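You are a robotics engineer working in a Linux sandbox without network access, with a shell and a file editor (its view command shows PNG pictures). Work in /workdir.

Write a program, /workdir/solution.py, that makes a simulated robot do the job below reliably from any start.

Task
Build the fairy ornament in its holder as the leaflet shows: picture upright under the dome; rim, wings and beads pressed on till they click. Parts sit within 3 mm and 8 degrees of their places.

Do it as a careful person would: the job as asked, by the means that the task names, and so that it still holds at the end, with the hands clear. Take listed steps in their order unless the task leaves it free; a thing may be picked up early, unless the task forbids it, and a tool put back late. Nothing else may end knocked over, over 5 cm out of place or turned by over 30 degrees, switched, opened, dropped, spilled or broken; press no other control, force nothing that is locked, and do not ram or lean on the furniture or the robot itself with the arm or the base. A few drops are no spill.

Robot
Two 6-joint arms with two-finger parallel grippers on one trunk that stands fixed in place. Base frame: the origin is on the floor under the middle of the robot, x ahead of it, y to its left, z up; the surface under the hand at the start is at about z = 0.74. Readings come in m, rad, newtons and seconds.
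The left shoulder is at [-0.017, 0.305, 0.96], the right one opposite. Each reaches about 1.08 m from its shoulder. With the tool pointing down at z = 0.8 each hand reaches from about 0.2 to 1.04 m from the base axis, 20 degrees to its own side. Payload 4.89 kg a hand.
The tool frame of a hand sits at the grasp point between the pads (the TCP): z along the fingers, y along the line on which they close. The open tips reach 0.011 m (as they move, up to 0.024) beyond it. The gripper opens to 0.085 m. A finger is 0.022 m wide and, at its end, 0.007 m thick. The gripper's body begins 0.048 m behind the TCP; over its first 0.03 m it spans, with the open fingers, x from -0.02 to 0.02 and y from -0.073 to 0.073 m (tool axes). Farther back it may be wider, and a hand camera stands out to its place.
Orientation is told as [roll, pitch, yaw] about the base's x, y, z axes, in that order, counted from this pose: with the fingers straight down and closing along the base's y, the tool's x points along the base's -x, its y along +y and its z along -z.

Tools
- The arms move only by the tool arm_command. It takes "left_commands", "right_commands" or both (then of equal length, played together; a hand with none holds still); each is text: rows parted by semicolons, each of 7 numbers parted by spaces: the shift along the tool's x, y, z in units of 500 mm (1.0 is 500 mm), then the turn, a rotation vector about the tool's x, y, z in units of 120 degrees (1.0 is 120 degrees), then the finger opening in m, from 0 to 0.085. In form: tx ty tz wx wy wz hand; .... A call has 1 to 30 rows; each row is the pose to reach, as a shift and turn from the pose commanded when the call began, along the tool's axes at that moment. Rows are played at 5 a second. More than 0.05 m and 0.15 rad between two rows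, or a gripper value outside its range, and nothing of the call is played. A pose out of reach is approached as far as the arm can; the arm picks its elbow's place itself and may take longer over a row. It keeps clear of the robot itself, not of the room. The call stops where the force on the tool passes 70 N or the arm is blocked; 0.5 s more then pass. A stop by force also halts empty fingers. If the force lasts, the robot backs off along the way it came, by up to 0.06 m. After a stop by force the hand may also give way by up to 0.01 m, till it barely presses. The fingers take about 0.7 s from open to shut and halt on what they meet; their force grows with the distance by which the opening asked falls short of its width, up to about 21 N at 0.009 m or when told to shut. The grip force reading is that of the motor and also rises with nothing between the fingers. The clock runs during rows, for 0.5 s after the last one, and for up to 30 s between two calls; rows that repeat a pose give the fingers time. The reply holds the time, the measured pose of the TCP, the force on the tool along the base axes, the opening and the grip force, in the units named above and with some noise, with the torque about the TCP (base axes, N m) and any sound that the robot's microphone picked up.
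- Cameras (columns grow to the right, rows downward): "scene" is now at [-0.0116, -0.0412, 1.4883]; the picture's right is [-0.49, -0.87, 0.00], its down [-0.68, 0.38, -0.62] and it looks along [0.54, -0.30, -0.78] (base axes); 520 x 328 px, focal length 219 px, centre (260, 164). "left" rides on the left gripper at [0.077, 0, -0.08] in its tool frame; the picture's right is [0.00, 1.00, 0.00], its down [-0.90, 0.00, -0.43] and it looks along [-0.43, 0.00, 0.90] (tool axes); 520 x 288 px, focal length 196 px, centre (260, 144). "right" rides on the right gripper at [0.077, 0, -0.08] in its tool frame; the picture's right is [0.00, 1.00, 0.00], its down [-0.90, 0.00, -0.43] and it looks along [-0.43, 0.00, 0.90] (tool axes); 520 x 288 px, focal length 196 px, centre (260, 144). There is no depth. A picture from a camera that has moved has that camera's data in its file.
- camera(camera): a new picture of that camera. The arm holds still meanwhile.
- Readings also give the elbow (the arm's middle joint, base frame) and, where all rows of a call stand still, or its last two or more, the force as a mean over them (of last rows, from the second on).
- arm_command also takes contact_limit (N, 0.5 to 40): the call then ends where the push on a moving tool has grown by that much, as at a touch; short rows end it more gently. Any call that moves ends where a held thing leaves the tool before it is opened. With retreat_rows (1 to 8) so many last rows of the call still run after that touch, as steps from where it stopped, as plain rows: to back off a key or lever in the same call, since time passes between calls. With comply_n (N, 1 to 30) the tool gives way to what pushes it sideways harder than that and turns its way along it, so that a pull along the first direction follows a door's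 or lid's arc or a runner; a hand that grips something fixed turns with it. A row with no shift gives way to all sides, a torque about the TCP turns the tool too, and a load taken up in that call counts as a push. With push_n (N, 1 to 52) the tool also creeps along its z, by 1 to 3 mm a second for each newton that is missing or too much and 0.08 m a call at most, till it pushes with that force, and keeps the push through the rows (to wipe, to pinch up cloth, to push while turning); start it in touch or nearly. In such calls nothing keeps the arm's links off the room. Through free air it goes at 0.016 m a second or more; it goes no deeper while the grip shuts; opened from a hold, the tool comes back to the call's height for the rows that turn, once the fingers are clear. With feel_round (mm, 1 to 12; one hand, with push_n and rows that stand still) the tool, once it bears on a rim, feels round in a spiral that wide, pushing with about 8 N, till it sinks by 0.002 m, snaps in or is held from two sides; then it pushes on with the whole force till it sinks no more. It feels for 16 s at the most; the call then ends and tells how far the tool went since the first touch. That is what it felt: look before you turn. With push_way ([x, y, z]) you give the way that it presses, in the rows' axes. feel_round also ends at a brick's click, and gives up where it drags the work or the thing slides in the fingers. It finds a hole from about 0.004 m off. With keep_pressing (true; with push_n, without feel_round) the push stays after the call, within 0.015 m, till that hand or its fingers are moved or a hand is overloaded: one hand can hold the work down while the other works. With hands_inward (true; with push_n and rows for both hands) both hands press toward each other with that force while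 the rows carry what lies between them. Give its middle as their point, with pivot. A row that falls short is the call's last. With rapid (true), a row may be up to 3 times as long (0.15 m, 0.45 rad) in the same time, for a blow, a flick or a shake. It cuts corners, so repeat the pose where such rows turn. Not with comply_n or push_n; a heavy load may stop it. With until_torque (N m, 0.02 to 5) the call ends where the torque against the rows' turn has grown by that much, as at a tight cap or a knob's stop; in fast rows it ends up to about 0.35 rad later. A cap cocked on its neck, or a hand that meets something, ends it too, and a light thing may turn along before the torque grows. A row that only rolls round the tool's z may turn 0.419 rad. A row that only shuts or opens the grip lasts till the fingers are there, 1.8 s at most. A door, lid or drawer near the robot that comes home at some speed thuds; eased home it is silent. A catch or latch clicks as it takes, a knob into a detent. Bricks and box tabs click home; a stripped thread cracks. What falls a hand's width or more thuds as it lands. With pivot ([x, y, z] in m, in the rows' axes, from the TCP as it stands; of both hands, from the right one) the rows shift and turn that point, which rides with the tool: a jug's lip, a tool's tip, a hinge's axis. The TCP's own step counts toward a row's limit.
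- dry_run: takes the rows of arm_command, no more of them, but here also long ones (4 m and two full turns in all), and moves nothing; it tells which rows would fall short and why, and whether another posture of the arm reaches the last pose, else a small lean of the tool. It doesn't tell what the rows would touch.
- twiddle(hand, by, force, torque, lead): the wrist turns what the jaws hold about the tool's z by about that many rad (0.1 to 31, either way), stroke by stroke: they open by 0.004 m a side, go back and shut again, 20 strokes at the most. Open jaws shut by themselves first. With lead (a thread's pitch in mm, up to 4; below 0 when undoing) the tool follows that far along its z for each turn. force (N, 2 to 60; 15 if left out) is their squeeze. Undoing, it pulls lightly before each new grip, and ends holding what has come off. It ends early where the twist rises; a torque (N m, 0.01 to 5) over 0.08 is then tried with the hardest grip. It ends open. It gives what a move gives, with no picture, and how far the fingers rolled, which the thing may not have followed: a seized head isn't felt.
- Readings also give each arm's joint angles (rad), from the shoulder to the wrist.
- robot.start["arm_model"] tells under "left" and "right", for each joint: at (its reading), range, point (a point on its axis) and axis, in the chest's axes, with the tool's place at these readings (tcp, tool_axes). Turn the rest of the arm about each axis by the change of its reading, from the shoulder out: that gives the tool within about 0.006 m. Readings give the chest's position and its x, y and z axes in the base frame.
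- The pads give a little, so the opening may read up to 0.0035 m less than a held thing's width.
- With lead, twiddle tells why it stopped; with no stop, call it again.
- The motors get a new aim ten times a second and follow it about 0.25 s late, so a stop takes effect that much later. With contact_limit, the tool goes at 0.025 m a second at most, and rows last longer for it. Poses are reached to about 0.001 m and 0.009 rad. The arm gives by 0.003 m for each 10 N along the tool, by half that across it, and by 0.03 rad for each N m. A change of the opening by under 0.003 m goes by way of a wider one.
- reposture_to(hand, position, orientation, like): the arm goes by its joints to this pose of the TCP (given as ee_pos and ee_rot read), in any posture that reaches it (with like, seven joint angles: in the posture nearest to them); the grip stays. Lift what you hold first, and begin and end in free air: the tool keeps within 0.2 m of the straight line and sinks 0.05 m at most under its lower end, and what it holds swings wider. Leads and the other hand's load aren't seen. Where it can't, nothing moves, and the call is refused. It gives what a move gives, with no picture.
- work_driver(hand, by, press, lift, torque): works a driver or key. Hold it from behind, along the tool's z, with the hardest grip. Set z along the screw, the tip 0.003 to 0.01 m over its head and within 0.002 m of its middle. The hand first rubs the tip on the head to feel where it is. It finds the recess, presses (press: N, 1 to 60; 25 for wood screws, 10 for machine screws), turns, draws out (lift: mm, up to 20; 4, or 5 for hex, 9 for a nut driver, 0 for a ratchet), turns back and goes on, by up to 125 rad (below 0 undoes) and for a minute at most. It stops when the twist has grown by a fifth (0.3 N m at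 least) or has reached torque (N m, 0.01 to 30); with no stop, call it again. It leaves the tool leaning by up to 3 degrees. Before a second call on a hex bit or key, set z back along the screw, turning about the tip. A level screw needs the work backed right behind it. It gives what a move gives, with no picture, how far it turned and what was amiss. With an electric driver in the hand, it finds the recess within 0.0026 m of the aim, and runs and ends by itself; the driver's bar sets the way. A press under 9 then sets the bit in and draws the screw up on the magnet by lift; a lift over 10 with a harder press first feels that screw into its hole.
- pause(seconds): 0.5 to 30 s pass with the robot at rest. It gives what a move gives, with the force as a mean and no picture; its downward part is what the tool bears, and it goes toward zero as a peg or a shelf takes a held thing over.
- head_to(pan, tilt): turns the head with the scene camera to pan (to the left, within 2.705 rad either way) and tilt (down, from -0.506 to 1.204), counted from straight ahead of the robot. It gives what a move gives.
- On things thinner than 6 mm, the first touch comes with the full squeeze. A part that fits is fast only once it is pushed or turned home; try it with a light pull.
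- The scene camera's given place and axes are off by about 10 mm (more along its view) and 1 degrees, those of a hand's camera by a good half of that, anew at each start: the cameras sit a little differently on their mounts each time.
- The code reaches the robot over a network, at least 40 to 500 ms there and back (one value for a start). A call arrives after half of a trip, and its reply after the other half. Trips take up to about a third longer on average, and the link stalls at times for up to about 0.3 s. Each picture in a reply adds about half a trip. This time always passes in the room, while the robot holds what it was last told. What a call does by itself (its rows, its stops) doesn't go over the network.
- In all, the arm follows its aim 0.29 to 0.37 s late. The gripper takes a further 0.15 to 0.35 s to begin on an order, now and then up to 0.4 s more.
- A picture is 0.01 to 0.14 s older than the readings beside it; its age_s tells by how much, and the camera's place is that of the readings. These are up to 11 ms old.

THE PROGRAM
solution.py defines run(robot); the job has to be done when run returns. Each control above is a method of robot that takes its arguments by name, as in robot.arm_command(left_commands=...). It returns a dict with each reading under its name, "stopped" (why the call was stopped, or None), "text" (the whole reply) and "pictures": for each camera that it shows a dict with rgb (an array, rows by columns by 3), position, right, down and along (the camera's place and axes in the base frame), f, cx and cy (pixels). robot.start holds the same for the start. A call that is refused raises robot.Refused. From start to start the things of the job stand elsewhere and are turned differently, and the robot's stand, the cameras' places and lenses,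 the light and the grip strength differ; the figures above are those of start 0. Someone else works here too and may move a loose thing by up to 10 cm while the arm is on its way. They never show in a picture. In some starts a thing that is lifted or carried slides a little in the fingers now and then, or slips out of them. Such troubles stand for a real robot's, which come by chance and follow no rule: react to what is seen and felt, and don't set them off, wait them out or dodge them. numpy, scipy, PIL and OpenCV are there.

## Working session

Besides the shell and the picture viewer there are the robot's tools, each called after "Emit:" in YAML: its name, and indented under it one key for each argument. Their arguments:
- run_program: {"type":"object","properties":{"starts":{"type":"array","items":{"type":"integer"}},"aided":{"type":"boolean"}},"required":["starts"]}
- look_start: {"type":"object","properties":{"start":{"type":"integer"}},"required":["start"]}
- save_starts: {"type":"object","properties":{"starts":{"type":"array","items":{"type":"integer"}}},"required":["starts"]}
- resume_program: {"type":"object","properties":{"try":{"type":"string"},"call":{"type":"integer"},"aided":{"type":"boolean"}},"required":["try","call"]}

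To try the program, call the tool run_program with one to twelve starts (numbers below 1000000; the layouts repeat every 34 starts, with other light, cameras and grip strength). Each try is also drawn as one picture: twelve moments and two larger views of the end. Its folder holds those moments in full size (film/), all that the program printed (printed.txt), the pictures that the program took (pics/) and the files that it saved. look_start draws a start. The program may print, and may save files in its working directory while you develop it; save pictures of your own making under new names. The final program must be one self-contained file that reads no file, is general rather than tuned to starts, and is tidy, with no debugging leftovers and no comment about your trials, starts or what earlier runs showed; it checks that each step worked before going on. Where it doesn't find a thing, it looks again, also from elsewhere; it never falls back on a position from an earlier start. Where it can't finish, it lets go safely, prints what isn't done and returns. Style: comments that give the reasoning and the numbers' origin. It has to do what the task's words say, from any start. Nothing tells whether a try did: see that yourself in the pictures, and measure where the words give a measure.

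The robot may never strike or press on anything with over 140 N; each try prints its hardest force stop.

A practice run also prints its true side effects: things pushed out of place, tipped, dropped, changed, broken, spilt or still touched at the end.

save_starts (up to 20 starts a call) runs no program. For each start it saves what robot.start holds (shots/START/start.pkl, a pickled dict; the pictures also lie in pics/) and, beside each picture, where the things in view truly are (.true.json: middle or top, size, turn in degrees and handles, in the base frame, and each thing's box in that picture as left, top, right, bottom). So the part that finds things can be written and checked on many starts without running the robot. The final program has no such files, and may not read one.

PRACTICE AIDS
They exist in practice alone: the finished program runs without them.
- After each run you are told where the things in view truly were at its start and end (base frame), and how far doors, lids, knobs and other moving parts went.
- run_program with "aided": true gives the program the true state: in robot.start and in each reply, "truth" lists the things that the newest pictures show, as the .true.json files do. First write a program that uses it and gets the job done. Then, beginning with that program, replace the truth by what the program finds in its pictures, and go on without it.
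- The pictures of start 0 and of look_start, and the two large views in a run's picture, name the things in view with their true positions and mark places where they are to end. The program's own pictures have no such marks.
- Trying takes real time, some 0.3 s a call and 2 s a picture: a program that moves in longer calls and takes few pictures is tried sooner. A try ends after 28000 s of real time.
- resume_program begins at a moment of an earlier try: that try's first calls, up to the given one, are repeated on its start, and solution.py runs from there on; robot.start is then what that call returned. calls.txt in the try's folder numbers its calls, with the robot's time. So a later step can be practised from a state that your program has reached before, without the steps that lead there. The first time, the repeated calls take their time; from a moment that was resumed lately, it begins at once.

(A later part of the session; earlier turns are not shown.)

```bash
cd /workdir && cat src/c_parts.py
```

```text
# ------------------------------------------------------------------------------- the parts

# Hues, their spread and the least chroma, relative to the bare table.
PINK, PURPLE, GREEN = tint(3, 14, 0.35), tint(-76, 18, 0.28), tint(165, 22, 0.28)
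YELLOW, BRASS = tint(80, 6, 0.8), tint(70, 9, 0.75)
LILAC, CREAM, MOSS = tint(-45, 16, 0.25), tint(78, 6, 0.25), tint(105, 20, 0.4)


def greenness(colour):
    """Green less red as a share of the brightness: +0.06 on the glass, -0.04 on paper."""
    return 3 * (colour[..., 1] - colour[..., 0]) / (colour.sum(-1) + 0.05)


def greyness(colour):
    return ramp(hue_and_strength(colour)[1], 0.4, 0.2)


def shifted(values, pixels):
    """Profiles as they read so many pixels farther out."""
    count = values.shape[1]
    return values[:, np.clip(np.arange(count) + int(4 * pixels), 0, count - 1)]


class Part:
    """A part: its shape as convex solids, how it looks, how it is held and where it goes.

    Its frame has the origin in the middle of its underside (of a wing, under the hub) and the
    axes that the holder's frame has once the part is in place.
    """
    period = 2 * np.pi      # the turn after which it looks the same
    levels = (2 * MM,)      # heights over the table at which its stencil is tried
    face = 2 * MM           # the height of what the stencil shows, over the underside
    lowest = -1.0           # the outline is not traced below this, where it lies in shadow
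    least_score = 0.45
    click = True
    tips = 4 * MM           # how far over its underside the fingertips stay
    grip_step = 30 * DEG    # the closing directions that are tried lie this far apart
    # The hand may lean about its closing line (degrees); the shift along the pads (mm) keeps the
    # tips' lower corner by the part's side, so that a low part still gets enough of the pads.
    leans = ((0, 0), (0, 5), (8, 4), (16, 7), (24, 8), (32, 8))
    righting = 0.0          # the turn that it needs to come upright
    like_steel = False
    tilts = 0.2             # how far it may be found leaning on something
    entry = 7 * MM          # the height over its seat at which it meets its peg or the bezel

    def __init__(self, name, colour, solids, place):
        self.name, self.colour, self.solids, self.place = name, colour, solids, place
        self.traced = solids
        self.height = max(s[:, 2].max() for s in solids)
        self.radius = max(np.linalg.norm(s[:, :2], axis=1).max() for s in solids)

    @property
    def give(self):
        """How far each number of its pose may be off after a rough search."""
        return np.array([0.01, 0.01, 0.01, 0.5, self.tilts, self.tilts])

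    def solids_at(self, p):
        return [to_world(p, solid) for solid in self.solids]

    def hidden_by(self, angle):
        """How much a grip at this angle hides it from the hand's camera, from 0 to 1."""
        return 0

    def toppled(self):
        """The other ways in which it may lie after a fall; the wide, flat parts land as they were."""
        return []

    def tests(self):
        return [self.colour]

    def stencils(self, stamp, yaw):
        body = stamp.fill([hull(s[:, :2]) for s in self.solids], yaw)
        return [(body, stamp.around(body, MM, 6 * MM))]

    def search(self, views, chart, table, count, allowed):
        """Rough poses, the likeliest first, from stencils laid over the charted pictures."""
        stamp = Chart((0, 0), self.radius + 8 * MM, chart.cell)
        yaws = np.arange(0, self.period - 1e-6, 10 * DEG)
        found = []
        for z in table + np.array(self.levels):
            layers = [merged(views, test, chart, z) for test in self.tests()]
            best = matches(layers, chart, lambda yaw: self.stencils(stamp, yaw), yaws, count, allowed)
            found += [(score, pose(*place, z - self.face, yaw)) for score, place, yaw in best]
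        return [p for score, p in sorted(found, key=lambda f: -f[0]) if score > self.least_score]

    def evidence(self, profiles):
        """How much each step of the profiles looks like the outline; 1 is barely enough.

        Shadows change the brightness only, so it counts for less than the colour.
        """
        change = slope(profiles)
        change -= 0.6 * change.mean(-1, keepdims=True)
        alike = self.colour(profiles)
        leaves = shifted(alike, -1.5) - np.maximum(shifted(alike, 1.5), shifted(alike, 2.5))
        return np.linalg.norm(change, axis=-1) * ramp(leaves, 0, 0.5) / 0.04

    def outline(self, view, p):
        """Points of the outline in a view: in the part's frame, as pixels, outward normals."""
        rings = []
        for solid in self.traced:
            pixels = view.project(to_world(p, solid)).astype(np.float32)
            order = cv2.convexHull(pixels, returnPoints=False)[:, 0]
            rings.append((solid[np.append(order, order[0])], pixels[np.append(order, order[0])]))
        pieces = []
        for index, (points, pixels) in enumerate(rings):
            sides = np.diff(pixels, axis=0)
            run = np.append(0, np.cumsum(np.linalg.norm(sides, axis=1)))
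            marks = np.arange(0, run[-1], max(1.5, run[-1] / 150))
            k = np.searchsorted(run, marks, 'right') - 1
            share = ((marks - run[k]) / np.diff(run)[k])[:, None]
            at = pixels[k] + sides[k] * share
            # A stretch that two solids share is left to the first of them.
            free = [all(cv2.pointPolygonTest(other, tuple(map(float, u)), True) < np.sign(j - index) / 3
                        for j, (_, other) in enumerate(rings) if j != index) for u in at]
            local = points[k] * (1 - share) + points[k + 1] * share
            normals = sides[k] @ [[0, -1], [1, 0]] / np.diff(run)[k, None]
            pieces.append(np.hstack([local, normals])[free & (local[:, 2] > self.lowest)])
        points, normals = np.hsplit(np.vstack(pieces), [3])
        return points, view.project(to_world(p, points)), normals

    def sightings(self, view, p, reach):
        """Where the outline really shows: points, pixels, normals; and how many are in view."""
        points, pixels, normals = self.outline(view, p)
        profiles, steps, seen = across_edge(view, pixels, normals, reach)
        # The nearer of two equal edges is taken, and no edge counts as more than 3 times enough.
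        evidence = self.evidence(profiles)
        response = 3 * np.tanh(evidence / 3) + 0.3 * np.sqrt(evidence)
        offset, height = strongest(response * (abs(steps) <= reach) * (1 - 0.02 * abs(steps)), steps)
        keep = seen & (height > 1)
        return points[keep], (pixels + normals * offset[:, None])[keep], normals[keep], seen.sum()

    def fit(self, views, start, give, frame=None, reaches=(6, 4, 2.5, 1.5)):
        """The pose whose outline lies on the edges in the views, and the share of it that does.

        give is how far each of the pose's six numbers is expected to be off.  With a frame, the
        pose is counted in that frame.
        """
        def placed(p):
            return p if frame is None else chain(frame, p)

        def misses(p):
            world = placed(p)
            return np.concatenate([((view.project(to_world(world, points)) - found) * normals).sum(1)
                                   for view, (points, found, normals, _) in zip(views, seen)])

        def cost(change):
            # Neighbouring points err together, so each is trusted to a pixel only; far misses
            # are flattened out as belonging to something else.
            miss, knee = misses(start + change * give), reach / 4
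            return np.append(np.sign(miss) * knee * np.sqrt(np.log1p((miss / knee) ** 2)), change)

        change = np.zeros(6)
        for reach in reaches:
            seen = [self.sightings(view, placed(start + change * give), reach) for view in views]
            change = least_squares(cost, change, max_nfev=8).x
        in_view = sum(s[3] for s in seen)
        fitted = start + change * give
        # A short stretch of outline proves little, unless the part is known to be in the fingers.
        return fitted, (abs(misses(fitted)) < 0.8).sum() / max(in_view, 20 if frame is None else 10)


class Toppled(Part):
    """A part that has come to lie on another side, in a level frame of its own.

    The fingers close along that frame's y, at its origin.  Turned about y by the righting angle,
    which takes the frame's x downward, the part drops onto its underside when it is let go.
    """
    grip_step = np.pi
    tips = 1 * MM
    tilts = 0.001

    def __init__(self, part, down, ahead, grip_at, half, righting, leans=((0, 0), (20, 7), (40, 8))):
        """down, ahead and grip_at are in the frame of the upright part."""
        across = np.cross(ahead, down) / np.linalg.norm(np.cross(ahead, down))
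        turn = np.array([np.cross(down, across), across, -down])
        solids = [(solid - grip_at) @ turn.T for solid in part.solids]
        floor = np.array([0, 0, np.vstack(solids)[:, 2].min()])
        super().__init__(part.name, part.colour, [solid - floor for solid in solids], part.place)
        self.half, self.righting, self.leans = np.array([half, half]), righting, leans
        self.face = self.height / 2
        self.levels = (self.face,)
        for trait in ('evidence', 'lowest', 'least_score', 'like_steel'):
            setattr(self, trait, getattr(part, trait))

    def search(self, *where):
        """Stencils don't tell which way a narrow or a nearly round thing points."""
        corners = np.vstack(self.solids)
        middle = pose(*(corners.min(0) + corners.max(0))[:2] / 2)
        turns = np.arange(0, 360, 60 if self.radius < 0.02 else 180) * DEG
        return [chain(chain(p, middle + pose(yaw=turn)), inverse(middle))
                for p in super().search(*where) for turn in turns]

    def fit(self, views, start, give, frame=None, reaches=(10, 6, 4, 2.5, 1.5)):
        return super().fit(views, start, give, frame, reaches)


class Oval(Part):
    """The clay oval.  Its picture is upright with the lilac ground toward the tail."""
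    half = np.array([27, 21]) * MM
    face = 6 * MM
    levels = (24 * MM, 6 * MM)      # on its drying rest, or on the table
    click = False
    tips = 1.3 * MM
    entry = 10 * MM

    def __init__(self):
        super().__init__('oval', lambda c: np.maximum.reduce([LILAC(c), CREAM(c), MOSS(c)]),
                         [prism(ellipse(self.half), 0, self.face)], pose(z=PLATE))
        self.traced = [at_height(ellipse(self.half - 0.2 * MM), self.face)]

    def tests(self):
        return [LILAC, YELLOW]

    def stencils(self, stamp, yaw):
        rim = ellipse(self.half)
        ends = [stamp.fill([hull(rim[side * rim[:, 0] > 16 * MM])], yaw) for side in (-1, 1)]
        return [(end, stamp.around(end, 3 * MM, 9 * MM)) for end in ends]


class Dome(Part):
    """The glass dome: a faint green tint, and a thin bright line round the top of its skirt."""
    half = Oval.half
    period = np.pi
    face = 6 * MM
    levels = (6 * MM, 13 * MM, 21 * MM)     # on the table, leaning on or lying on another part
    least_score = 0.25
    click = False
    tips = 1 * MM
    entry = Oval.entry - Oval.face

    def __init__(self):
        super().__init__('dome', self.glass, [np.vstack([
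            prism(ellipse(self.half), 0, self.face), at_height(ellipse(self.half / 2), 12 * MM)])],
            pose(z=PLATE + Oval.face))
        self.traced = [at_height(ellipse(self.half - 0.3 * MM), self.face)]

    @staticmethod
    def glass(image):
        smooth = cv2.GaussianBlur(image, (0, 0), 1)
        return ramp(greenness(smooth), 0.02, 0.04) * greyness(smooth)

    @staticmethod
    def thin_lines(image):
        green = np.log(cv2.GaussianBlur(image[..., 1], (0, 0), 0.5) + 0.1)
        lines = ramp(cv2.morphologyEx(green, cv2.MORPH_TOPHAT, np.ones((4, 4))), 0.03, 0.09)
        return cv2.dilate(lines, np.ones((2, 2)))

    def tests(self):
        return [self.glass, self.thin_lines]

    def stencils(self, stamp, yaw):
        inner = stamp.fill([ellipse(self.half - 2 * MM)], yaw)
        outside = stamp.around(inner, 4 * MM, 8 * MM)
        return [(inner, outside), (stamp.around(inner, 0, 2.5 * MM), outside)]

    def evidence(self, profiles):
        green = np.log(ndimage.gaussian_filter1d(profiles[..., 1], 1.5, axis=1) + 0.1)
        line = np.minimum(green - shifted(green, -1.5), green - shifted(green, 1.5))
        bend = 2 * green - shifted(green, -1.5) - shifted(green, 1.5)
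        return np.maximum(bend, 0) * ramp(line, -0.02, 0.02) / 0.06


class Rim(Part):
    half = np.array([33.5, 27.5]) * MM
    period = np.pi
    face = 11 * MM
    levels = (face,)
    lowest = 3 * MM
    entry = Oval.entry

    def __init__(self):
        super().__init__('rim', BRASS, [prism(ellipse(self.half), 0, 15 * MM)], pose(z=PLATE))
        # The edges are rounded, so the outline shows a little inside them.
        self.traced = [prism(ellipse(self.half - 0.7 * MM), 0, 14.5 * MM)]

    def stencils(self, stamp, yaw):
        body = stamp.fill([ellipse(self.half - MM)], yaw)
        hole = stamp.fill([ellipse(self.half - 7 * MM)], yaw)
        middle = stamp.fill([ellipse(self.half - 14 * MM)], yaw)
        return [(body - hole, middle + stamp.around(body, 3 * MM, 8 * MM))]

    def outline(self, view, p):
        """The outer outline, and the near half of the lip, where one looks past it."""
        lip = at_height(ellipse(self.half - 8.2 * MM, 90), 14.5 * MM)
        pixels = view.project(to_world(p, lip))
        sides = np.roll(pixels, -1, 0) - np.roll(pixels, 1, 0)
        normals = sides @ [[0, -1], [1, 0]] / np.linalg.norm(sides, axis=1, keepdims=True)
        near = ((to_local(p, view.eye) - lip)[:, :2] * lip[:, :2]).sum(1) > 0
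        return [np.vstack([outer, inner[near]])
                for outer, inner in zip(super().outline(view, p), (lip, pixels, normals))]


class Wing(Part):
    """A flat blade with a round hub, whose square hole goes on a square peg."""
    half = np.array([7.9, 7.9]) * MM
    tips = 4.7 * MM     # above the blade
    grip_step = 15 * DEG
    # A blade is the hull of these circles (x, y, radius in mm; for the wings on the left).
    UPPER = ((0, 0, 7.9), (27.8, 29.9, 1.9), (37.8, 53.2, 3), (15, 36, 16))
    LOWER = ((0, 0, 7.9), (-12.4, 24.6, 12.1), (-30.5, 35.7, 2.8))

    def __init__(self, name, colour, circles, peg):
        side = np.sign(peg[1])
        blade = hull(*[(ellipse(r, 32) + (x, side * y)) * MM for x, y, r in circles])
        hub = np.vstack([prism(ellipse(self.half, 32), 0, 11 * MM),
                         at_height(ellipse(self.half - MM, 32), 12 * MM)])
        super().__init__(name, colour, [prism(blade, 0, 3.2 * MM), hub], pose(*peg, PLATE))
        # The blade is narrowest across this direction, and widest at its largest circle.
        self.way = min(np.arange(0, 180) * side * DEG,
                       key=lambda way: np.ptp(blade @ heading(way + np.pi / 2)))
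        self.belly = np.array(max(circles, key=lambda circle: circle[2])) * (1, side, 1) * MM

    def hidden_by(self, angle):
        return (1 + np.cos(self.way - angle)) / 2

    def toppled(self):
        """Upside down, held across the blade's belly; or on an edge, held by the hub."""
        along, across, up = rotation([0, 0, self.way]).T
        faces = ConvexHull(np.vstack(self.solids)).equations

        def face_toward(way):
            """It rests on that face of its hull which is nearest its centre of mass."""
            near = faces[faces[:, :3] @ way > 0.9]
            return near[np.argmax(near @ (*(0.6 * self.belly[:2]), 3 * MM, 1)), :3]

        spread = self.solids[0] @ across
        belly = along * (self.belly @ along) + across * (spread.max() + spread.min()) / 2
        # On edge, the pads (22 mm wide) keep as far from the blade as the tips do when upright.
        return [Toppled(self, face_toward(up), along, belly, np.ptp(spread) / 2, 108 * DEG)] + [
            Toppled(self, face_toward(side * across), -up, (self.tips + 11 * MM) * up, self.half[0],
                    55 * DEG, leans=((0, 0),)) for side in (1, -1)]


class Bead(Part):
    """A pearl bead: a short cylinder with a round top, and a round hole underneath."""
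    half = np.array([7.7, 7.7]) * MM
    period = grip_step = 15 * DEG
    face = 8 * MM
    levels = (face,)
    lowest = 4 * MM
    least_score = 0.3
    tips = 3.5 * MM
    tilts = 0.001           # its round outline hardly shows a lean
    like_steel = True

    def __init__(self, name, x):
        cap = [(7.5 * np.cos(a), 8 + 6.5 * np.sin(a)) for a in np.linspace(0, 80, 6) * DEG]
        rings = [at_height(ellipse(r, 24), z) * MM for r, z in [(6.5, 0), (7.5, 1), *cap]]
        super().__init__(name, self.pearl, [np.vstack(rings)], pose(x, 0, PLATE))

    def toppled(self):
        """On its side, or rolled further onto its round top."""
        forms = []
        for angle in np.array([90, 112, 135]) * DEG:
            ahead, _, up = rotation([0, -angle, 0])
            forms.append(Toppled(self, -up, ahead, (0, 0, 8 * MM) - 2.5 * MM * ahead, self.half[0],
                                 min(angle, 100 * DEG)))
        return forms

    @staticmethod
    def pearl(image):
        """Grey and brighter than what lies around it."""
        light = np.log(image.mean(-1) + 0.1)
        around = cv2.medianBlur(np.uint8(np.clip(100 * light + 150, 0, 255)), 61) / 100 - 1.5
        return ramp(light - around, 0, 0.3) * greyness(image)

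    def evidence(self, profiles):
        """In the open it is lighter than its ground; in the fingers' shadow, much darker."""
        light = profiles.mean(-1)
        darkens = -slope(np.log(light + 0.1))
        colours = slope(abs(profiles[..., 0] - profiles[..., 2]))
        lit = np.maximum(darkens, colours) * shifted(greyness(profiles), -1.5)
        shaded = -darkens * ramp(np.maximum(shifted(light, -1.5), shifted(light, -4)), 0.5, 0.35)
        return np.maximum(np.maximum(lit, shaded), 0) / 0.04


def leaflet_steps():
    """The parts in the leaflet's order, each with its place in the holder's frame."""
    upper_left, upper_right, lower_left, lower_right = (end for end, _ in ARMS)
    return [Oval(), Dome(), Rim(),
            Wing('pink wing', PINK, Wing.UPPER, upper_left),
            Wing('purple wing', PURPLE, Wing.UPPER, upper_right),
            Wing('yellow wing', YELLOW, Wing.LOWER, lower_left),
            Wing('green wing', GREEN, Wing.LOWER, lower_right),
            *map(Bead, ('top bead', 'upper tail bead', 'lower tail bead'), BEAD_PEGS)]
```

```bash
cd /workdir && cat src/d_bench.py
```

```text
# ------------------------------------------------------------------- obstacles and planning

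# The leaflet stands behind the holder and leans back by about 20 degrees; it is taken as steeper.
LEAFLET_WIDTH, LEAFLET_HEIGHT, LEAFLET_LEAN = 0.42, 0.28, 17 * DEG
# Pictures don't tell how high other things are.  The parts and the drying rest are up to 18 mm
# high; things of the neighbouring kit are up to 62 mm, which counts as a lesser risk.
LOW_THING, TALL_THING = 18 * MM, 62 * MM
# How far each finger stands off a part before the grip, and after letting go.
GRIP_SPREAD, RELEASE_SPREAD = 4.5 * MM, 3 * MM
# From a grip up to the height at which the hand travels.
LIFT = 0.055

Grip = collections.namedtuple('Grip', 'hand width angle lean shift')
Hold = collections.namedtuple('Hold', 'risk hand grip part')
Plan = collections.namedtuple('Plan', 'pick width held goal final')


def paper(image):
    """About 1 on paper, which is a third brighter and a little redder than the table."""
    return (np.clip(np.log(image.mean(-1) + 0.01) / 0.3, -1, 2)
            + np.clip(greenness(image) / -0.04, -1, 1.5)) / 2


def cluttered(image):
    """Anything with a colour or with sharp edges; the table has neither and shadows are soft."""
    smooth = cv2.GaussianBlur(image, (0, 0), 1)
    edges = np.hypot(*np.gradient(np.log(smooth.mean(-1) + 0.1)))
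    return np.maximum(ramp(hue_and_strength(smooth)[1], 0.2, 0.35), ramp(edges, 0.05, 0.09))


def bare(image):
    return ((1 - np.maximum(cluttered(image), Dome.glass(image)))
            * (abs(np.log(image.mean(-1) + 0.01)) < 0.6))


def clearance(p, boxes, tops):
    """The gap between the hand's boxes and things that reach up to the given points.

    The hand comes from above, so each box counts as going on upward.  Heights are known better
    than outlines, so a gap below a box counts threefold.
    """
    near = tops[abs(tops[:, :2] - p[:2]).max(1) < 0.2 + 0.1 * tilt(p)]
    near = to_local(p, near).astype(np.float32).T
    low, high = boxes.astype(np.float32).transpose(1, 2, 0)[..., None]
    beside = np.maximum(low[:2] - near[:2, None], near[:2, None] - high[:2]).max(0)
    return np.maximum(beside, 3 * (low[2] - near[2])).min(initial=1.0)


def shortage(gap, wanted):
    return np.clip(1 - gap / wanted, 0, 2)


def grips_on(part):
    """The ways to hold a part, with the hand's pose in the part's frame."""
    grips = []
    leans = {(side * lean, -side * shift) for lean, shift in part.leans for side in (1, -1)}
    for angle, (lean, shift) in itertools.product(np.arange(0, 6.28, part.grip_step), sorted(leans)):
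        width = 2 * np.linalg.norm(part.half * heading(angle + np.pi / 2))
        turn = rotation([0, 0, angle]) @ rotation([0, lean * DEG, 0])
        # The tips are 22 mm wide, so their lower corner dips by 11 mm times the lean's sine.
        tips = np.append(shift * MM * heading(angle), part.tips + 11 * MM * abs(np.sin(lean * DEG)))
        hand = pose_from(tips + fingertip(width) * turn[:, 2], turn, angle)
        grips.append(Grip(hand, width, angle, lean, shift))
    return grips


class Bench:
    """What stands on the table, and how the hand gets at a part without touching the rest."""

    def __init__(self, holder):
        self.holder = holder
        self.table = holder[2] - BLOCK_HEIGHT
        self.chart = Chart(holder[:2] + (-0.02, 0), (0.34, 0.5), 2 * MM)
        self.foot = None        # the pose of the leaflet's lower edge
        self.leaflet = self.low_things = self.tall_things = np.zeros((0, 3))
        self.blocked = []       # picks that were stopped on the way down
        self.solids = []
        self.add([to_world(holder, solid) for solid in holder_solids()])

    def seat(self, part):
        return chain(self.holder, part.place)

    def tops(self, chart, heights):
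        """A height map as points: all along its steps, and sparsely between them."""
        keep = heights > ndimage.minimum_filter(heights, 3)
        keep[::4, ::4] = True
        keep &= heights > 0
        return at_height(chart.place(np.argwhere(keep)), self.table + heights[keep])

    def add(self, solids):
        """Adds solids to the ornament in its holder."""
        self.solids += solids
        chart = Chart(self.holder, 0.13, MM)
        self.ornament = self.tops(chart, np.max([
            chart.fill([hull(s[:, :2])]) * (s[:, 2].max() - self.table) for s in self.solids], 0))

    def note_leaflet(self, views):
        """Finds the foot of the leaflet, a long straight step from table to paper."""
        chart = Chart(self.holder[:2] + (0.24, 0), (0.16, 0.5), 2 * MM)
        stamp = Chart((0, 0), (0.06, 0.24), chart.cell)

        def stencils(yaw):
            margin = stamp.fill([rectangle((0.006, LEAFLET_WIDTH / 2)) + (0.006, 0)], yaw)
            sheet = stamp.fill([rectangle((0.02, LEAFLET_WIDTH / 2)) + (0.02, 0)], yaw)
            return [(margin, stamp.around(sheet, 0, 0.012) * stamp.around(margin, 0, 0.012))]

        score, place, yaw = matches([merged(views, paper, chart, self.table)], chart, stencils,
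                                    np.arange(-8, 8.1, 1) * DEG)[0]
        if score > 0.25:
            # For safety it is taken as 6 mm nearer and 15 mm wider on each side.
            self.foot = pose(*place, self.table, yaw)
            along = np.arange(-LEAFLET_WIDTH / 2 - 0.015, LEAFLET_WIDTH / 2 + 0.016, 0.005)
            self.leaflet = to_world(self.foot, np.array([
                (h * np.tan(LEAFLET_LEAN) - 6 * MM, y, h)
                for y in along for h in np.arange(0.01, LEAFLET_HEIGHT, 0.015)]))

    def note_clutter(self, views, part, lying):
        """Finds the loose things round a part; all over the bench, if the hand is to lie low."""
        chart = self.chart if part.righting else Chart(lying, 0.13, 2 * MM)
        taken = merged(views, cluttered, chart, self.table + 4 * MM,
                       self.solids + part.solids_at(lying)) > 0.5
        taken = ndimage.binary_opening(ndimage.binary_closing(taken), np.ones((2, 2)))
        self.tall_things = self.tops(chart, taken * TALL_THING)
        # What shows round a raised part is what it lies on, and that stays below the fingertips.
        self.low_things = self.tops(chart, taken * LOW_THING * (lying[2] < self.table + 3 * MM))

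    def search(self, part, views, chart, count):
        """Rough poses of a part, leaving out the leaflet's drawings and what only looks like it."""
        allowed = np.ones(chart.shape, bool)
        if self.foot is not None:
            behind, along, _ = np.moveaxis(to_local(self.foot, chart.points(0)), -1, 0)
            allowed &= (behind < -4 * MM) | (abs(along) > LEAFLET_WIDTH / 2 + behind)
        if part.like_steel:
            # Pegs, bolts and the beads that are on already are all round and bright.
            allowed &= merged(views, lambda image: np.ones(image.shape[:2]), chart,
                              self.table + part.face, self.solids) > 0.7
        return part.search(views, chart, self.table, count, allowed)

    def overhangs(self, part, other, lying):
        """Whether a part, once in its place, would be over another or over the room to grip it."""
        cover = hull(*[s[:, :2] for s in part.solids_at(self.seat(part))]).astype(np.float32)
        needed = np.vstack([s[:, :2] for s in other.solids_at(lying)]
                           + [lying[:2] + ellipse(other.half.max() + 10 * MM, 16)])
        return any(cv2.pointPolygonTest(cover, tuple(point), True) > -6 * MM for point in needed)

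    def free_spots(self, views, avoiding):
        """A few places with much bare table round them and the arm at ease, the best first."""
        places = self.chart.points(0)[..., :2]

        def away_from(place):
            return np.linalg.norm(places - place[:2], axis=-1)

        free = merged(views, bare, self.chart, self.table) > 0.6
        for place in avoiding:
            free &= away_from(place) > 0.02
        room = cv2.distanceTransform(np.uint8(free), cv2.DIST_L2, 5) * self.chart.cell
        handy = ((abs(away_from(SHOULDER) - 0.66) < 0.14) & (abs(away_from(self.holder) - 0.27) < 0.1)
                 & (places[..., 0] < self.holder[0] + 0.08))
        score = np.where(handy, np.minimum(room, 0.1) - 0.05 * away_from(self.holder), -1)
        spots = []
        while not spots or (len(spots) < 4 and score.max() > 0.04):
            spots.append(self.chart.place(np.unravel_index(score.argmax(), score.shape)))
            score[away_from(spots[-1]) < 0.08] = -1
        return spots

    def gaps(self, p, boxes):
        """The hand's gaps to the ornament and to the leaflet; none where it can't get at all."""
        joints = wrist_for(p)[0]
        if min(lowest_point(p, boxes), joints[:, 2].min() - WRIST_RADIUS) < self.table or not in_reach(p):
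            return -1.0, -1.0
        wrist = distance_matrix(joints, self.leaflet).min(initial=1.0) - WRIST_RADIUS
        return clearance(p, boxes, self.ornament), min(clearance(p, boxes, self.leaflet), wrist)

    def risk(self, p, boxes, among_clutter):
        """A rating of a hand pose: 0 is at ease, each near miss adds, a collision is infinite."""
        ornament, leaflet = self.gaps(p, boxes)
        if min(ornament, leaflet) < 0.5 * MM or not in_reach(raised(p, LIFT)):
            return np.inf
        risk = 3 * shortage(ornament, 6 * MM) + 4 * shortage(leaflet, 15 * MM) + arm_strain(p)[1] ** 6
        if among_clutter:
            risk += 4 * shortage(clearance(p, boxes, self.low_things), 4 * MM)
            risk += shortage(clearance(p, boxes, self.tall_things), 6 * MM)
            risk += 5 * sum(np.linalg.norm(p[:3] - q[:3]) < 0.01
                            and abs(wrap(p[3] - q[3], np.pi)) < 25 * DEG for q in self.blocked)
        return risk

    def holds(self, grips, p, spread, among_clutter=True):
        """Those grips that can be had on a part at pose p, each with its risk."""
        found = []
        for grip in grips:
            hand = unwound(chain(p, grip.hand))
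            risk = self.risk(hand, hand_boxes(grip.width, spread), among_clutter)
            if risk < np.inf:
                found.append(Hold(risk + abs(grip.lean) / 12 + abs(grip.shift) / 8, hand, grip, p))
        return found

    def tippings(self, part, grips, spots):
        """The ways to let go of a toppled part, turned so that it comes upright."""
        found = []
        for grip, spot, yaw in itertools.product(grips, spots, np.arange(0, 6.28, 20 * DEG)):
            # It comes down till it touches the table, or the hand nearly does.
            goal = chain(pose(*spot, self.table, yaw), pose(lean=(0, part.righting)))
            under_part = np.vstack(part.solids_at(goal))[:, 2].min()
            under_hand = lowest_point(chain(goal, grip.hand), hand_boxes(grip.width)) - 2 * MM
            fall = max(0, under_part - under_hand)
            holds = self.holds([grip], raised(goal, self.table - under_part + fall), RELEASE_SPREAD)
            found += [hold._replace(risk=hold.risk + (fall / (8 * MM)) ** 2) for hold in holds]
        return found

    def plan(self, part, lying, spots, may_finish):
        """The safest way to take a part to its seat, or else to a free spot for a new grip.

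        For a toppled part, tipping it upright takes the place of seating it.  spots is a
        function, since free spots are seldom needed.
        """
        def alike(a, b):
            return a.shift == b.shift and abs(wrap(a.angle - b.angle, part.period)) < DEG

        def direct(picks):
            return [(pick.risk + end.risk + 1.5 * part.hidden_by(end.grip.angle)
                     + (abs(pick.hand[3]) + abs(pick.hand[3] - end.hand[3])) / 12,
                     Plan(pick.hand, pick.grip.width, inverse(end.grip.hand), end.part, not part.righting))
                    for pick in picks for end in ends if alike(pick.grip, end.grip)]

        def best(options):
            return min(options, key=lambda option: option[0], default=(np.inf, None))

        grips = grips_on(part)
        if part.righting:
            # The more the hand leans against the turn at first, the less it has to at the end.
            most = min(g.hand[5] for g in grips)
            fit = [g for g in grips if g.hand[5] < most + DEG]
            ends = self.tippings(part, fit, spots())
        else:
            # Parts are pressed on with the hand upright, and oval ones held across their waist.
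            fit = [g for g in grips if g.lean == 0 and g.width < 2 * part.half.min() + MM]
            ends = self.holds(fit, self.seat(part), RELEASE_SPREAD, among_clutter=False)
        if not ends:
            raise Trouble('the hand has no room to put the %s down' % part.name)
        risk, straight = best(direct(self.holds(fit, lying, GRIP_SPREAD)) if may_finish else [])
        # Laying it aside is worth the second grip only where that spares a likely touch.
        worth = risk - best(ends).risk - 4 - abs(fit[0].lean) / 10
        if worth < 0:
            return straight
        # Gripped slantwise, an oval may turn in the fingers.
        picks = [hold._replace(risk=hold.risk + np.sin(2 * hold.grip.angle) ** 2 * np.ptp(part.half) / (3 * MM))
                 for hold in self.holds(grips, lying, GRIP_SPREAD)]
        if not picks:
            raise Trouble('the hand has no room at the %s' % part.name)
        pick = best(picks)
        if worth < pick.risk:
            return straight
        for spot in spots():
            plans = []
            for turn in np.arange(0, 6.28, 30 * DEG):
                aside = pose(*spot, self.table, lying[3] + turn)
                onward = best(direct(self.holds([g for g in fit if g.shift == 0 or g.lean], aside, GRIP_SPREAD)))
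                plans += [(put.risk + onward[0] + abs(pick.hand[3] - put.hand[3]) / 6,
                           Plan(pick.hand, pick.grip.width, inverse(pick.grip.hand), aside, False))
                          for put in self.holds([pick.grip], aside, GRIP_SPREAD)]
            if plans:
                return best(plans)[1]
        raise Trouble('there is no place to lay the %s down for a new grip' % part.name)
```

```bash
cd /workdir && cat src/e_job.py; cat src/z_dev.py; cat x_stress.py; cat d.sh e.sh
```

```text
# ---------------------------------------------------------------------------------- the job

# Heights of the grasp point over the table, for the survey and for travel.  A held part then
# passes 56 mm over the table, which clears the ornament (39 mm) and is no great fall.  The next
# kit begins 0.33 m from the holder; within a wing's length of that, the hand goes 20 mm higher.
SURVEY_HEIGHT, TRAVEL_HEIGHT = 0.14, 0.085
OWN_GROUND, EXTRA_HEIGHT = 0.27, 0.02
TRAVEL_LEAN = 35 * DEG
# The hand waits this far over a grip or a seat for its last look.
HOVER = 0.035
TOUCH = 4           # N; the parts click home with less
LEAST_SUPPORT = 0.5     # the share of its outline that has to show for a part to be believed
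ATTEMPTS = 12


class Job:
    def __init__(self, robot):
        self.robot = robot
        self.hand = Hand(robot, 'right')
        self.camera = Camera()
        self.offsets = []
        self.bench = None
        self.survey_views = []
        self.to_do = leaflet_steps()
        self.lying = {}         # where each loose part was last seen, by its name
        self.load = None        # the part in the fingers, and its pose in the hand's axes

    # ---- moving and looking

    def picture(self):
        picture = self.robot.camera(camera='right')['pictures']['right']
        view = View(picture, self.hand.width, self.camera)
        self.offsets.append(view.place - self.hand.pose[:3])
        self.camera.bias = np.median(self.offsets, 0)
        return view

    def boxes(self, opening):
        """The hand, together with a box round what it holds."""
        if self.load is None:
            return hand_boxes(opening)
        points = np.vstack(self.load[0].solids_at(self.load[1]))
        return np.vstack([hand_boxes(self.hand.width), [[points.min(0), points.max(0)]]])

    def go(self, *goals, **options):
        if not self.hand.move(*goals, **options):
            self.check_load()
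            raise Trouble('the arm was stopped on its way')

    def check_load(self):
        if self.load is not None and self.hand.width < self.load[0].half.min():
            part, self.load = self.load[0], None
            self.lying[part.name] = pose(*self.hand.pose[:2], self.bench.table)
            raise Trouble('the %s slipped out of the fingers' % part.name)

    def travel(self, goal, opening=None):
        """Up, across and down; near the leaflet the hand first draws back to have room to turn."""
        height = self.bench.table + TRAVEL_HEIGHT
        if max(abs(p[1] - self.bench.holder[1]) for p in (self.hand.aim, goal)) > OWN_GROUND:
            height += EXTRA_HEIGHT
        up, over = (raised(p, max(0, height - p[2])) for p in (self.hand.aim, goal))
        boxes = self.boxes(max(self.hand.width, opening or 0))
        ways = [[up, eased(up, TRAVEL_LEAN) - pose(back), eased(over, TRAVEL_LEAN) - pose(further), over]
                for back, further in itertools.product((0, 0.05, 0.1), repeat=2)]
        gaps = []
        for way in ways:
            gaps.append(min([self.bench.gaps(p, boxes)[1] for p in rows_through(way, 0.02)], default=1))
            if gaps[-1] > 0.01:
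                break
        self.go(*ways[np.argmax(gaps)], goal, opening=opening, hold=2)
        self.check_load()

    def drawn_in(self, p):
        """A pose for the open hand, as much nearer the robot as reach and leaflet demand."""
        toward = SHOULDER[:2] - p[:2]
        for _ in range(80):
            if min(self.bench.gaps(p, hand_boxes(FULLY_OPEN))) > 0.012:
                break
            p = p + pose(*(0.005 * toward / np.linalg.norm(toward)))
        return p

    def look_from(self, p):
        self.travel(self.drawn_in(p), FULLY_OPEN)
        return self.picture()

    def look_at(self, part, place, earlier=()):
        """A picture of a part: steep, clear of the fingers, and well apart from earlier ones."""
        points = np.vstack(part.solids_at(place) + [at_height(place[:2] + ellipse(0.03), place[2])])
        bearing = np.arctan2(*(place[:2] - SHOULDER[:2])[::-1])
        options = []
        for yaw, lean in itertools.product(np.arange(-150, 151, 30) * DEG, (0, 20 * DEG)):
            # The camera looks ahead, so it stands 37 mm short of the place.
            p = pose(0, 0, self.bench.table + TRAVEL_HEIGHT + 0.05 * lean, yaw, lean * heading(bearing - np.pi / 2))
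            p[:2] = place[:2] - 0.037 * heading(yaw) - (axes(p) @ CAMERA_AT)[:2]
            p = self.drawn_in(p)
            sight = self.survey_views[0].moved(p)
            hidden = 1 - sight.read(sight.clear, sight.project(points)[None]).mean()
            slant = distance(sight.eye, place) / (sight.eye[2] - place[2])
            alike = sum(max(0, 1 - distance(sight.eye, view.eye) / 0.07) for view in earlier)
            options.append((8 * hidden + 3 * slant + 3 * alike + 2 * lean + abs(yaw) / 8
                            + 9 * (arm_strain(p)[1] > 0.95), p))
        return self.look_from(min(options, key=lambda option: option[0])[1])

    # ---- getting to know the bench

    def park_left_arm(self):
        """It isn't needed, so it waits high up on its own side, out of the right arm's way."""
        left = Hand(self.robot, 'left')
        left.move(pose(*left.aim[:2], 1.09), pose(0.42, 0.48, 1.09))

    def find_holder(self):
        """Looks over the right arm's part of the table from 0.3 m up till the holder shows."""
        for x, y in ((0.58, -0.35), (0.68, -0.2), (0.68, -0.55), (0.45, -0.1)):
            self.go(pose(x, y, STATED_TABLE + 0.3), opening=FULLY_OPEN, hold=2)
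            view = self.picture()
            score, holder = match_holder(view, (x + 0.12, y), 0.35, 3 * MM, np.arange(-90, 90, 10) * DEG)
            if score > 0.4:
                self.bench = Bench(holder)
                self.bench.note_leaflet([view])
                return [view]
        raise Trouble("the holder isn't to be seen")

    def measure_holder(self, views):
        """Pictures from all round tell the camera's true mount from the holder's true pose."""
        holder = self.bench.holder
        close = []
        # The hand's yaw and lean (degrees), how far it stands past the holder and how high (m).
        for yaw, lean, past, height in ((0, 0, 0.03, 0.1), (0, -20, 0, 0.075), (90, 25, 0.05, 0.055),
                                        (90, -20, 0, 0.075), (0, 0, 0.03, 0.06),
                                        (-90, 25, 0.05, 0.055), (-90, -20, 0, 0.075)):
            close.append(self.look_from(pose(*(holder[:2] + past * heading(yaw * DEG)), holder[2] + height,
                                             yaw * DEG, lean * DEG * heading((yaw + 90) * DEG))))
            if len(close) == 1:
                holder = match_holder(close[0], holder, 0.14, MM, holder[3] + np.arange(-10, 11, 2) * DEG)[1]
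        holder, miss = calibrate(close, holder)
        if miss > 0.35:
            # The back looks nearly the same from its other end, but fits half as well.
            holder, miss = min((calibrate(close, holder + pose(yaw=turn)) for turn in (np.pi, 0)),
                               key=lambda fit: fit[1])
            holder, miss = calibrate(close, holder)
        self.bench = Bench(holder)
        self.bench.note_leaflet(views + close)
        self.survey()
        # The survey's pictures from far to the side pin down the holder's yaw.
        holder, miss = calibrate(close + [v for v in self.survey_views
                                          if abs(v.eye[0] - holder[0]) < 0.2], holder)
        if miss > 0.6:
            raise Trouble("the holder doesn't match its model")
        self.bench = Bench(holder)
        self.bench.note_leaflet(self.survey_views)

    def survey(self, shift=(0, 0)):
        """Nine pictures that cover the table round the holder."""
        middle, z = self.bench.holder[:2] + shift, self.bench.table + SURVEY_HEIGHT
        self.survey_views = [self.look_from(pose(*(middle + (x, y)), z))
                             for row, x in enumerate((0.115, -0.05, -0.22))
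                             for y in (-0.3, -0.03, 0.24)[::(-1) ** row]]

    def note_parts(self):
        for part in self.to_do:
            # The beads are all alike, so each gets one that isn't spoken for.
            taken = [self.lying[other.name] for other in self.to_do
                     if type(other) is type(part) and other.name in self.lying]
            for found in self.bench.search(part, self.survey_views, self.bench.chart, 5):
                if all(distance(found, p) > 0.015 for p in taken):
                    self.lying[part.name] = found
                    break

    # ---- finding a part

    def guesses(self, part):
        """Where to look for a part: where it was last seen, then what new surveys suggest."""
        if part.name in self.lying:
            yield self.lying[part.name]
        for shift in ((0, 0), (-0.07, -0.1), (-0.03, 0.1)):
            self.survey(shift)
            tried = []
            for form in [part, *part.toppled()]:
                for guess in self.bench.search(form, self.survey_views, self.bench.chart, 4):
                    if len(tried) < 8 and all(distance(guess, p) > 0.04 for p in tried):
                        tried.append(guess)
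                        yield guess

    def sight(self, part, view, guess):
        """The likeliest forms and poses of a part in a picture, the best first."""
        found = []
        for form in [part, *part.toppled()]:
            # Someone may have moved it by 10 cm.
            for rough in self.bench.search(form, [view], Chart(guess, 0.13, 1.5 * MM), 3)[:12]:
                p, support = form.fit([view], rough, form.give * (1, 1, 0.4, 1, 1, 1))
                if support > LEAST_SUPPORT:
                    found.append((support - 2 * distance(p, guess), form, p))
        found.sort(key=lambda f: -f[0])
        return [(form, p) for merit, form, p in found
                if merit > found[0][0] - 0.3 and distance(p, found[0][2]) < 0.045][:8]

    def find(self, part):
        """The form in which a part lies, close pictures of it and its pose; None if it is nowhere."""
        for guess in self.guesses(part):
            for _ in range(3):
                views = [self.look_at(part, guess)]
                rivals = self.sight(part, views[0], guess)
                if not rivals:
                    break
                form, p = rivals[0]
                if distance(p, guess) > 0.03:
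                    guess = p
                    continue
                self.lying[part.name] = p
                if isinstance(part, Dome) or any(other.righting for other, _ in rivals):
                    # In one picture, a ring's lean looks like a turn and a bead's end like its top.
                    views.append(self.look_at(part, p, views))
                    form, p = max(rivals, key=lambda rival: self.resting(*rival, views)[1])
                    p = self.measure(form, views, p)
                return form, views, p
        return None

    def resting(self, part, start, views):
        """A part's pose from two or more pictures, and the share of its outline that shows."""
        found, support = part.fit(views, start, part.give)
        # Most likely it lies flat on the table, the rest or the block, whose heights are known.
        for level, within in ((0, 5 * MM), (LOW_THING, 1.5 * MM)):
            if tilt(found) < 6 * DEG and abs(found[2] - self.bench.table - level) < within:
                return part.fit(views, pose(*found[:2], self.bench.table + level, found[3]),
                                np.array([0.003, 0.003, 1e-5, 0.1, 1e-4, 1e-4]), reaches=(2.5, 1.5))
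        return found, support

    def measure(self, part, views, start):
        """The part's pose from two or more pictures, if the newest still shows it there."""
        found, _ = self.resting(part, start, views)
        # A small shift since the earlier pictures shows in the newest alone.
        newest, support = part.fit(views[-1:], found, np.array([0.002, 0.002, 1e-5, 0.02, 1e-4, 1e-4]),
                                   reaches=(4, 2.5, 1.5))
        if support < LEAST_SUPPORT - 0.1 or distance(newest, found) > 2.5 * MM:
            raise Trouble("the %s isn't where it was a moment ago" % part.name)
        self.lying[part.name] = found
        return found

    # ---- handling a part

    def free_spots(self, views=()):
        return self.bench.free_spots([*self.survey_views, *views], self.lying.values())

    def pick(self, part, views, lying, may_finish):
        """Takes the part up; returns the plan that the grip belongs to."""
        hovering = None
        for _ in range(4):
            self.bench.note_clutter(self.survey_views + views, part, lying)
            plan = self.bench.plan(part, lying, lambda: self.free_spots(views), may_finish)
            if hovering is not None and np.linalg.norm((plan.pick - hovering)[3:]) < 35 * DEG:
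                break
            hovering = plan.pick
            self.travel(raised(plan.pick, HOVER), plan.width + 2 * GRIP_SPREAD)
            views.append(self.picture())
            lying = self.measure(part, views, lying)
        above = raised(plan.pick, part.height + 4 * MM)
        self.go(raised(plan.pick, HOVER), opening=plan.width + 2 * GRIP_SPREAD)
        if self.hand.move(above, step=4 * MM, hold=1, contact_limit=TOUCH):
            self.hand.settle(above, 0.7 * MM)
            way = plan.pick - above
            if self.hand.move(self.hand.aim + way, step=2 * MM, hold=1, contact_limit=TOUCH):
                self.hand.settle(plan.pick, 1.2 * MM)
            else:
                self.hand.move(raised(self.hand.aim, 0.5 * MM))
        if self.hand.pose[2] > plan.pick[2] + 2.5 * MM:
            self.bench.blocked.append(plan.pick)
            raise Trouble('the fingers met something beside the %s' % part.name)
        self.hand.grip(0)
        # The pads give, so the opening reads up to 3.5 mm less than the part's width.
        if not 2 * part.half.min() - 4 * MM < self.hand.width < plan.width + 1.3 * MM:
            self.hand.grip(plan.width + 2 * GRIP_SPREAD)
            raise Trouble("the fingers didn't close on the %s" % part.name)
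        held = chain(inverse(self.hand.pose), chain(plan.pick, plan.held))
        held[1] = plan.held[1]      # the fingers have drawn it to their middle
        self.load = part, held
        self.go(raised(self.hand.aim, HOVER), step=0.012)
        return plan

    def hand_for(self, goal):
        """The hand's pose that brings its load to a pose."""
        return unwound(chain(goal, inverse(self.load[1])))

    def inspect_load(self):
        """Measures how the part sits in the fingers now, since it may have slid."""
        part, held = self.load
        view = self.picture()
        # As a rule it has kept its height and is level, which makes the rest of the fit sharp.
        steady, support = part.fit([view], held, np.array([0.003, 0.0005, 1e-4, 0.1, 0.003, 0.003]), view.hand)
        slid, better = part.fit([view], held, np.array([0.005, 0.0005, 0.005, 0.3, 0.02, part.tilts]),
                                view.hand, (12, 8, 5, 3, 1.5))
        if better > support + 0.1 and (np.linalg.norm((slid - held)[:3]) > 1.5 * MM or tilt(slid - held) > 4 * DEG):
            steady, support = slid, better
        elif distance(steady, held) < 1.5 * MM:
            # Then it has not moved at all, and both measurements are as good as each other.
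            steady = (steady + held) / 2
        if support > LEAST_SUPPORT:
            self.load = part, steady
        return support > LEAST_SUPPORT

    def lower(self, goal):
        """Lowers the load onto a pose till it touches; tells how far above that it has stopped."""
        put = self.hand_for(goal)
        room = self.load[0].entry + 2 * MM
        above = raised(put, room)
        self.go(raised(put, max(room, self.hand.aim[2] - put[2])))
        if self.hand.move(above, step=4 * MM, hold=1, contact_limit=TOUCH):
            self.hand.settle(above)
            self.hand.move(raised(self.hand.aim, -room - 4 * MM), step=MM, hold=1, contact_limit=TOUCH)
        self.check_load()
        return self.hand.pose[2] - put[2]

    def let_go(self):
        self.hand.grip(min(self.hand.width + 2 * RELEASE_SPREAD + MM, FULLY_OPEN))
        self.load = None
        self.hand.move(raised(self.hand.aim, HOVER), step=0.008, hold=2)

    def lay_down(self, goal):
        part = self.load[0]
        self.travel(raised(self.hand_for(goal), HOVER))
        self.inspect_load()
        if abs(self.lower(goal)) > 5 * MM:
            raise Trouble("the %s didn't come down on the bare table" % part.name)
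        self.lying[part.name] = pose(*goal[:2], self.bench.table, goal[3])
        self.let_go()

    def press_on(self):
        """Brings the load to its seat, and lets go once it is home."""
        part = self.load[0]
        seat = self.bench.seat(part)
        for _ in range(3):
            self.travel(raised(self.hand_for(seat), HOVER))
            # A bead hardly shows against the steel, but it finds its peg by feel.
            if not self.inspect_load() and not isinstance(part, Bead):
                break
            put = self.hand_for(seat)
            if tilt(put) > 12 * DEG or min(self.bench.gaps(put, hand_boxes(self.hand.width))) < -2 * MM:
                break
            self.hand.clicked = False
            high = self.lower(seat)
            if high > part.entry + 3 * MM:
                continue
            if not self.hand.clicked and (part.click or high > 1.5 * MM):
                self.hand.move(self.hand.aim, hold=2, push_n=8, feel_round=3,
                               push_way=list(-(axes(self.hand.aim) @ TOOL)[2]))
                self.check_load()
                high = self.hand.pose[2] - put[2]
            if self.hand.clicked if part.click else high < 1.5 * MM:
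                self.let_go()
                return
        raise Trouble("the %s didn't go home" % part.name)

    def shows_on_seat(self, part, view):
        """Whether a picture shows the part within the task's 3 mm and 8 degrees of its seat."""
        seat = self.bench.seat(part)
        found, support = part.fit([view], seat, np.array([0.003, 0.003, 1e-4, 0.04, 0.003, 0.003]))
        if isinstance(part, Oval):
            # Its outline is the same upside down, but its colours are not.
            rough = part.search([view], Chart(seat, 0.04, MM), seat[2], 1, True)
            if not any(distance(p, seat) < 0.008 and abs(wrap(p[3] - seat[3])) < 45 * DEG for p in rough):
                return False
        return (support > LEAST_SUPPORT - 0.15 and distance(found, seat) < 2.5 * MM
                and abs(found[3] - seat[3]) < 7 * DEG)

    def check_seated(self, part):
        seat = self.lying[part.name] = self.bench.seat(part)
        if not (self.shows_on_seat(part, self.picture())
                or self.shows_on_seat(part, self.look_at(part, seat))):
            raise Trouble("the %s doesn't sit right" % part.name)

    def recover(self):
        """After a trouble, lays a held part on the table, or at least on what is under it."""
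        for spot in self.free_spots() if self.load else ():
            try:
                self.lay_down(pose(*spot, self.bench.table, self.load[1][3]))
            except Trouble as trouble:
                print(trouble)
            if self.load is None:
                return
        if self.load:
            self.hand.move(raised(self.hand.aim, -TRAVEL_HEIGHT), step=2 * MM, contact_limit=TOUCH)
            self.lying[self.load[0].name] = pose(*self.hand.aim[:2], self.bench.table)
            self.let_go()

    def handle(self, part, to_seat):
        """Takes a part to its seat, or only out of the way; tries anew after a trouble."""
        for _ in range(ATTEMPTS):
            try:
                found = self.find(part)
                if found is None:
                    break
                plan = self.pick(*found, to_seat)
                if plan.final:
                    self.press_on()
                    self.check_seated(part)
                    return
                self.lay_down(plan.goal)
                if not to_seat:
                    return
            except Trouble as trouble:
                print(trouble)
                self.recover()
        raise Trouble('giving up on the %s' % part.name)

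    def build(self):
        self.park_left_arm()
        self.measure_holder(self.find_holder())
        self.note_parts()
        while self.to_do:
            part = self.to_do[0]
            # The wings stand out over the table, so what lies there is moved away first.
            for other in self.to_do[1:]:
                if other.name in self.lying and self.bench.overhangs(part, other, self.lying[other.name]):
                    self.handle(other, to_seat=False)
            self.handle(part, to_seat=True)
            self.bench.add(part.solids_at(self.bench.seat(part)))
            self.lying.pop(self.to_do.pop(0).name)
            print('the %s is in place' % part.name)

    def withdraw(self):
        self.recover()
        self.hand.move(pose(*self.hand.aim[:2], max(self.hand.aim[2], STATED_TABLE + 0.2), self.hand.aim[3]))


def run(robot):
    job = Job(robot)
    try:
        job.build()
    except (Trouble, robot.Refused) as trouble:
        print(trouble)
    job.withdraw()
    if job.to_do:
        print('not done: ' + ', '.join(part.name for part in job.to_do))


# ---- development tail
import pickle,time,traceback
np.set_printoptions(suppress=True,precision=1,linewidth=200)
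LOG=[]; OUT=[]
def say(*a): OUT.append(' '.join(str(x) for x in a))
def show(p): return 'None' if p is None else '(%.1f %.1f %.1f|%.1f|%.1f %.1f)'%(*(p[:3]*1000),*(p[3:]/DEG))
class Spy:
    def __init__(s,r): s.r=r; s.start=r.start; s.Refused=r.Refused; s.n=0; s.t=0
    def __getattr__(s,name):
        def call(**k):
            o=getattr(s.r,name)(**k); s.n+=1
            LOG.append((name,k,o)); s.t=o.get('t',s.t)
            ex=[l for l in o['text'].split('\n') if not l.startswith(('t:','left','right_','chest','head','right joints'))]
            if name!='camera' and ex: say('    #%d'%s.n,'; '.join('TOUCH' if 'changed by as' in e else e[:170] for e in ex))
            if name=='camera': say('  #%d picture'%s.n)
            return o
        return call
def spy(cls,name,fmt):
    f=getattr(cls,name)
    def g(self,*a,**k):
        t=time.process_time(); r=f(self,*a,**k); say('  ',name,fmt(self,r,*a,**k),'[%.1fs]'%(time.process_time()-t)); return r
    setattr(cls,name,g)
spy(Part,'fit',lambda s,r,v,st,*a,**k:'%s n%d %s -> %s q%.2f'%(s.name+(' T%.0f'%(s.righting/DEG) if s.righting else ''),len(v),show(st),show(r[0]),r[1]))
FITS=[]; _fit=Part.fit
def fit(s,v,st,give,frame=None,*a,**k):
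    r=_fit(s,v,st,give,frame,*a,**k); FITS.append((SPY.n,s.name,st,r[0],frame,r[1],s.solids if s.righting else None)); return r
Part.fit=fit
spy(Job,'shows_on_seat',lambda s,r,*a:r)
spy(Bench,'plan',lambda s,r,*a:'pick %s w%.0f final %s put %s'%(show(r.pick),r.width*1000,r.final,show(unwound(chain(r.goal,inverse(r.held))))))
spy(Job,'lower',lambda s,r,g:'high %.1f clicked %s w %.1f off %s'%(r*1000,s.hand.clicked,s.hand.width*1000,(s.hand.pose-s.hand_for(g))[:2]*1000))
spy(Job,'pick',lambda s,r,*a:'held %s w %.1f'%(show(s.load[1]),s.hand.width*1000))
spy(Job,'measure_holder',lambda s,r,*a:'%s mount %s foot %s'%(show(s.bench.holder),s.camera.mount*1000,show(s.bench.foot)))
spy(Job,'note_parts',lambda s,r:' '.join('%s%s'%(p[:6],show(q)) for p,q in s.lying.items()))
_print=print
def print(*a):
    say('>>',*a,'t=%.0f'%SPY.t)
    if 'in place' not in str(a[0]): _print('#%d'%SPY.n,*a)
_run=run; _init=Job.__init__
def init(s,r): global JOB; JOB=s; _init(s,r)
Job.__init__=init
def run(robot):
    global SPY
    SPY=Spy(robot)
    try: _run(SPY)
    except Exception: _print(traceback.format_exc()[-900:])
    finally:
        _print('calls',SPY.n,'t',SPY.t,'cpu %.0f'%time.process_time(),'left',len(JOB.to_do))
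        open('dev.txt','w').write('\n'.join(OUT)+'\n')
        pickle.dump(dict(start=robot.start,log=LOG,fits=FITS,mount=JOB.camera.mount,bias=JOB.camera.bias,white=JOB.camera.white,holder=JOB.bench and JOB.bench.holder),open('log.pkl','wb'))

_play=Hand.play; DROPS=collections.Counter(); RNG=None; RATE=dict(wing=.5,bead=.25,oval=.2,dome=.2,rim=.2)
def play(h,path,options):
    global RNG
    if RNG is None: RNG=np.random.default_rng(int(abs(h.pose[0])*1e6))
    j=JOB
    if h.side=='right' and j.load and not options and len(path)>6 and not j.load[0].righting and DROPS[j.load[0].name]<2 and RNG.random()<RATE[j.load[0].name.split()[-1]]:
        DROPS[j.load[0].name]+=1
        k=RNG.integers(2,len(path)-2); path=(path+path[-1:]*4)[:k+5]; tool=axes(h.aim)@TOOL; rows=[]
        for i,p in enumerate(path):
            shift=(p[:3]-h.aim[:3])@tool/.5; turn=Rotation.from_matrix(tool.T@axes(p)@TOOL).as_rotvec()/(120*DEG)
            rows.append(' '.join('%.6f'%v for v in(*shift,*turn,0 if i<k-2 else h.width+.001)))
        h.reply=h.robot.arm_command(right_commands='; '.join(rows)); h.aim=path[-1]
        say('   FORCED DROP'); _play(h,[h.aim]*4,{})
        return False
    return _play(h,path,options)
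Hand.play=play
def tr(part,p):
    T=[t for t in LOG[-1][2].get('truth',[]) if t['name'][-3:]==part.name[-3:] and ('wing' not in part.name or t['name']==part.name)]
    t=min(T,key=lambda t:distance(np.array(t['centre']),p),default=None); return t and 'true tilt %d z %.0f'%(t['tilt'],t['centre'][2]*1000)
spy(Job,'find',lambda s,r,part:r and '%s T%.0f %s %s'%(part.name,r[0].righting/DEG,show(r[2]),tr(part,r[2])))
#!/bin/bash
# d.sh run from to
awk -v a=$2 -v b=$3 '{if(match($0,/^ *#[0-9]+/)){s=substr($0,RSTART,RLENGTH);gsub(/[ #]/,"",s);n=s+0} if(n>=a&&n<=b)print}' runs/$1/dev.txt | sed 's/ \[[0-9.]*s\]//; s/-0\.0/0/g; s/0\.0\b/0/g; s/|0 0)/)/g; s/^ *//' | grep -v 'q0\.[0-3]' | cut -c1-${4:-170}
#!/bin/bash
# e.sh run from to : events only
./d.sh $1 $2 $3 ${4:-150} | grep -vE '^fit|picture|shows_on_seat True|TOUCH$' | sed 's/final //; s/clicked //; s/stopped in row/stop/; s/(right hand)//; s/; the commanded.*//' | awk '/^plan/{p=$0;next} {if(p!=""){print p;p=""} print}'
```

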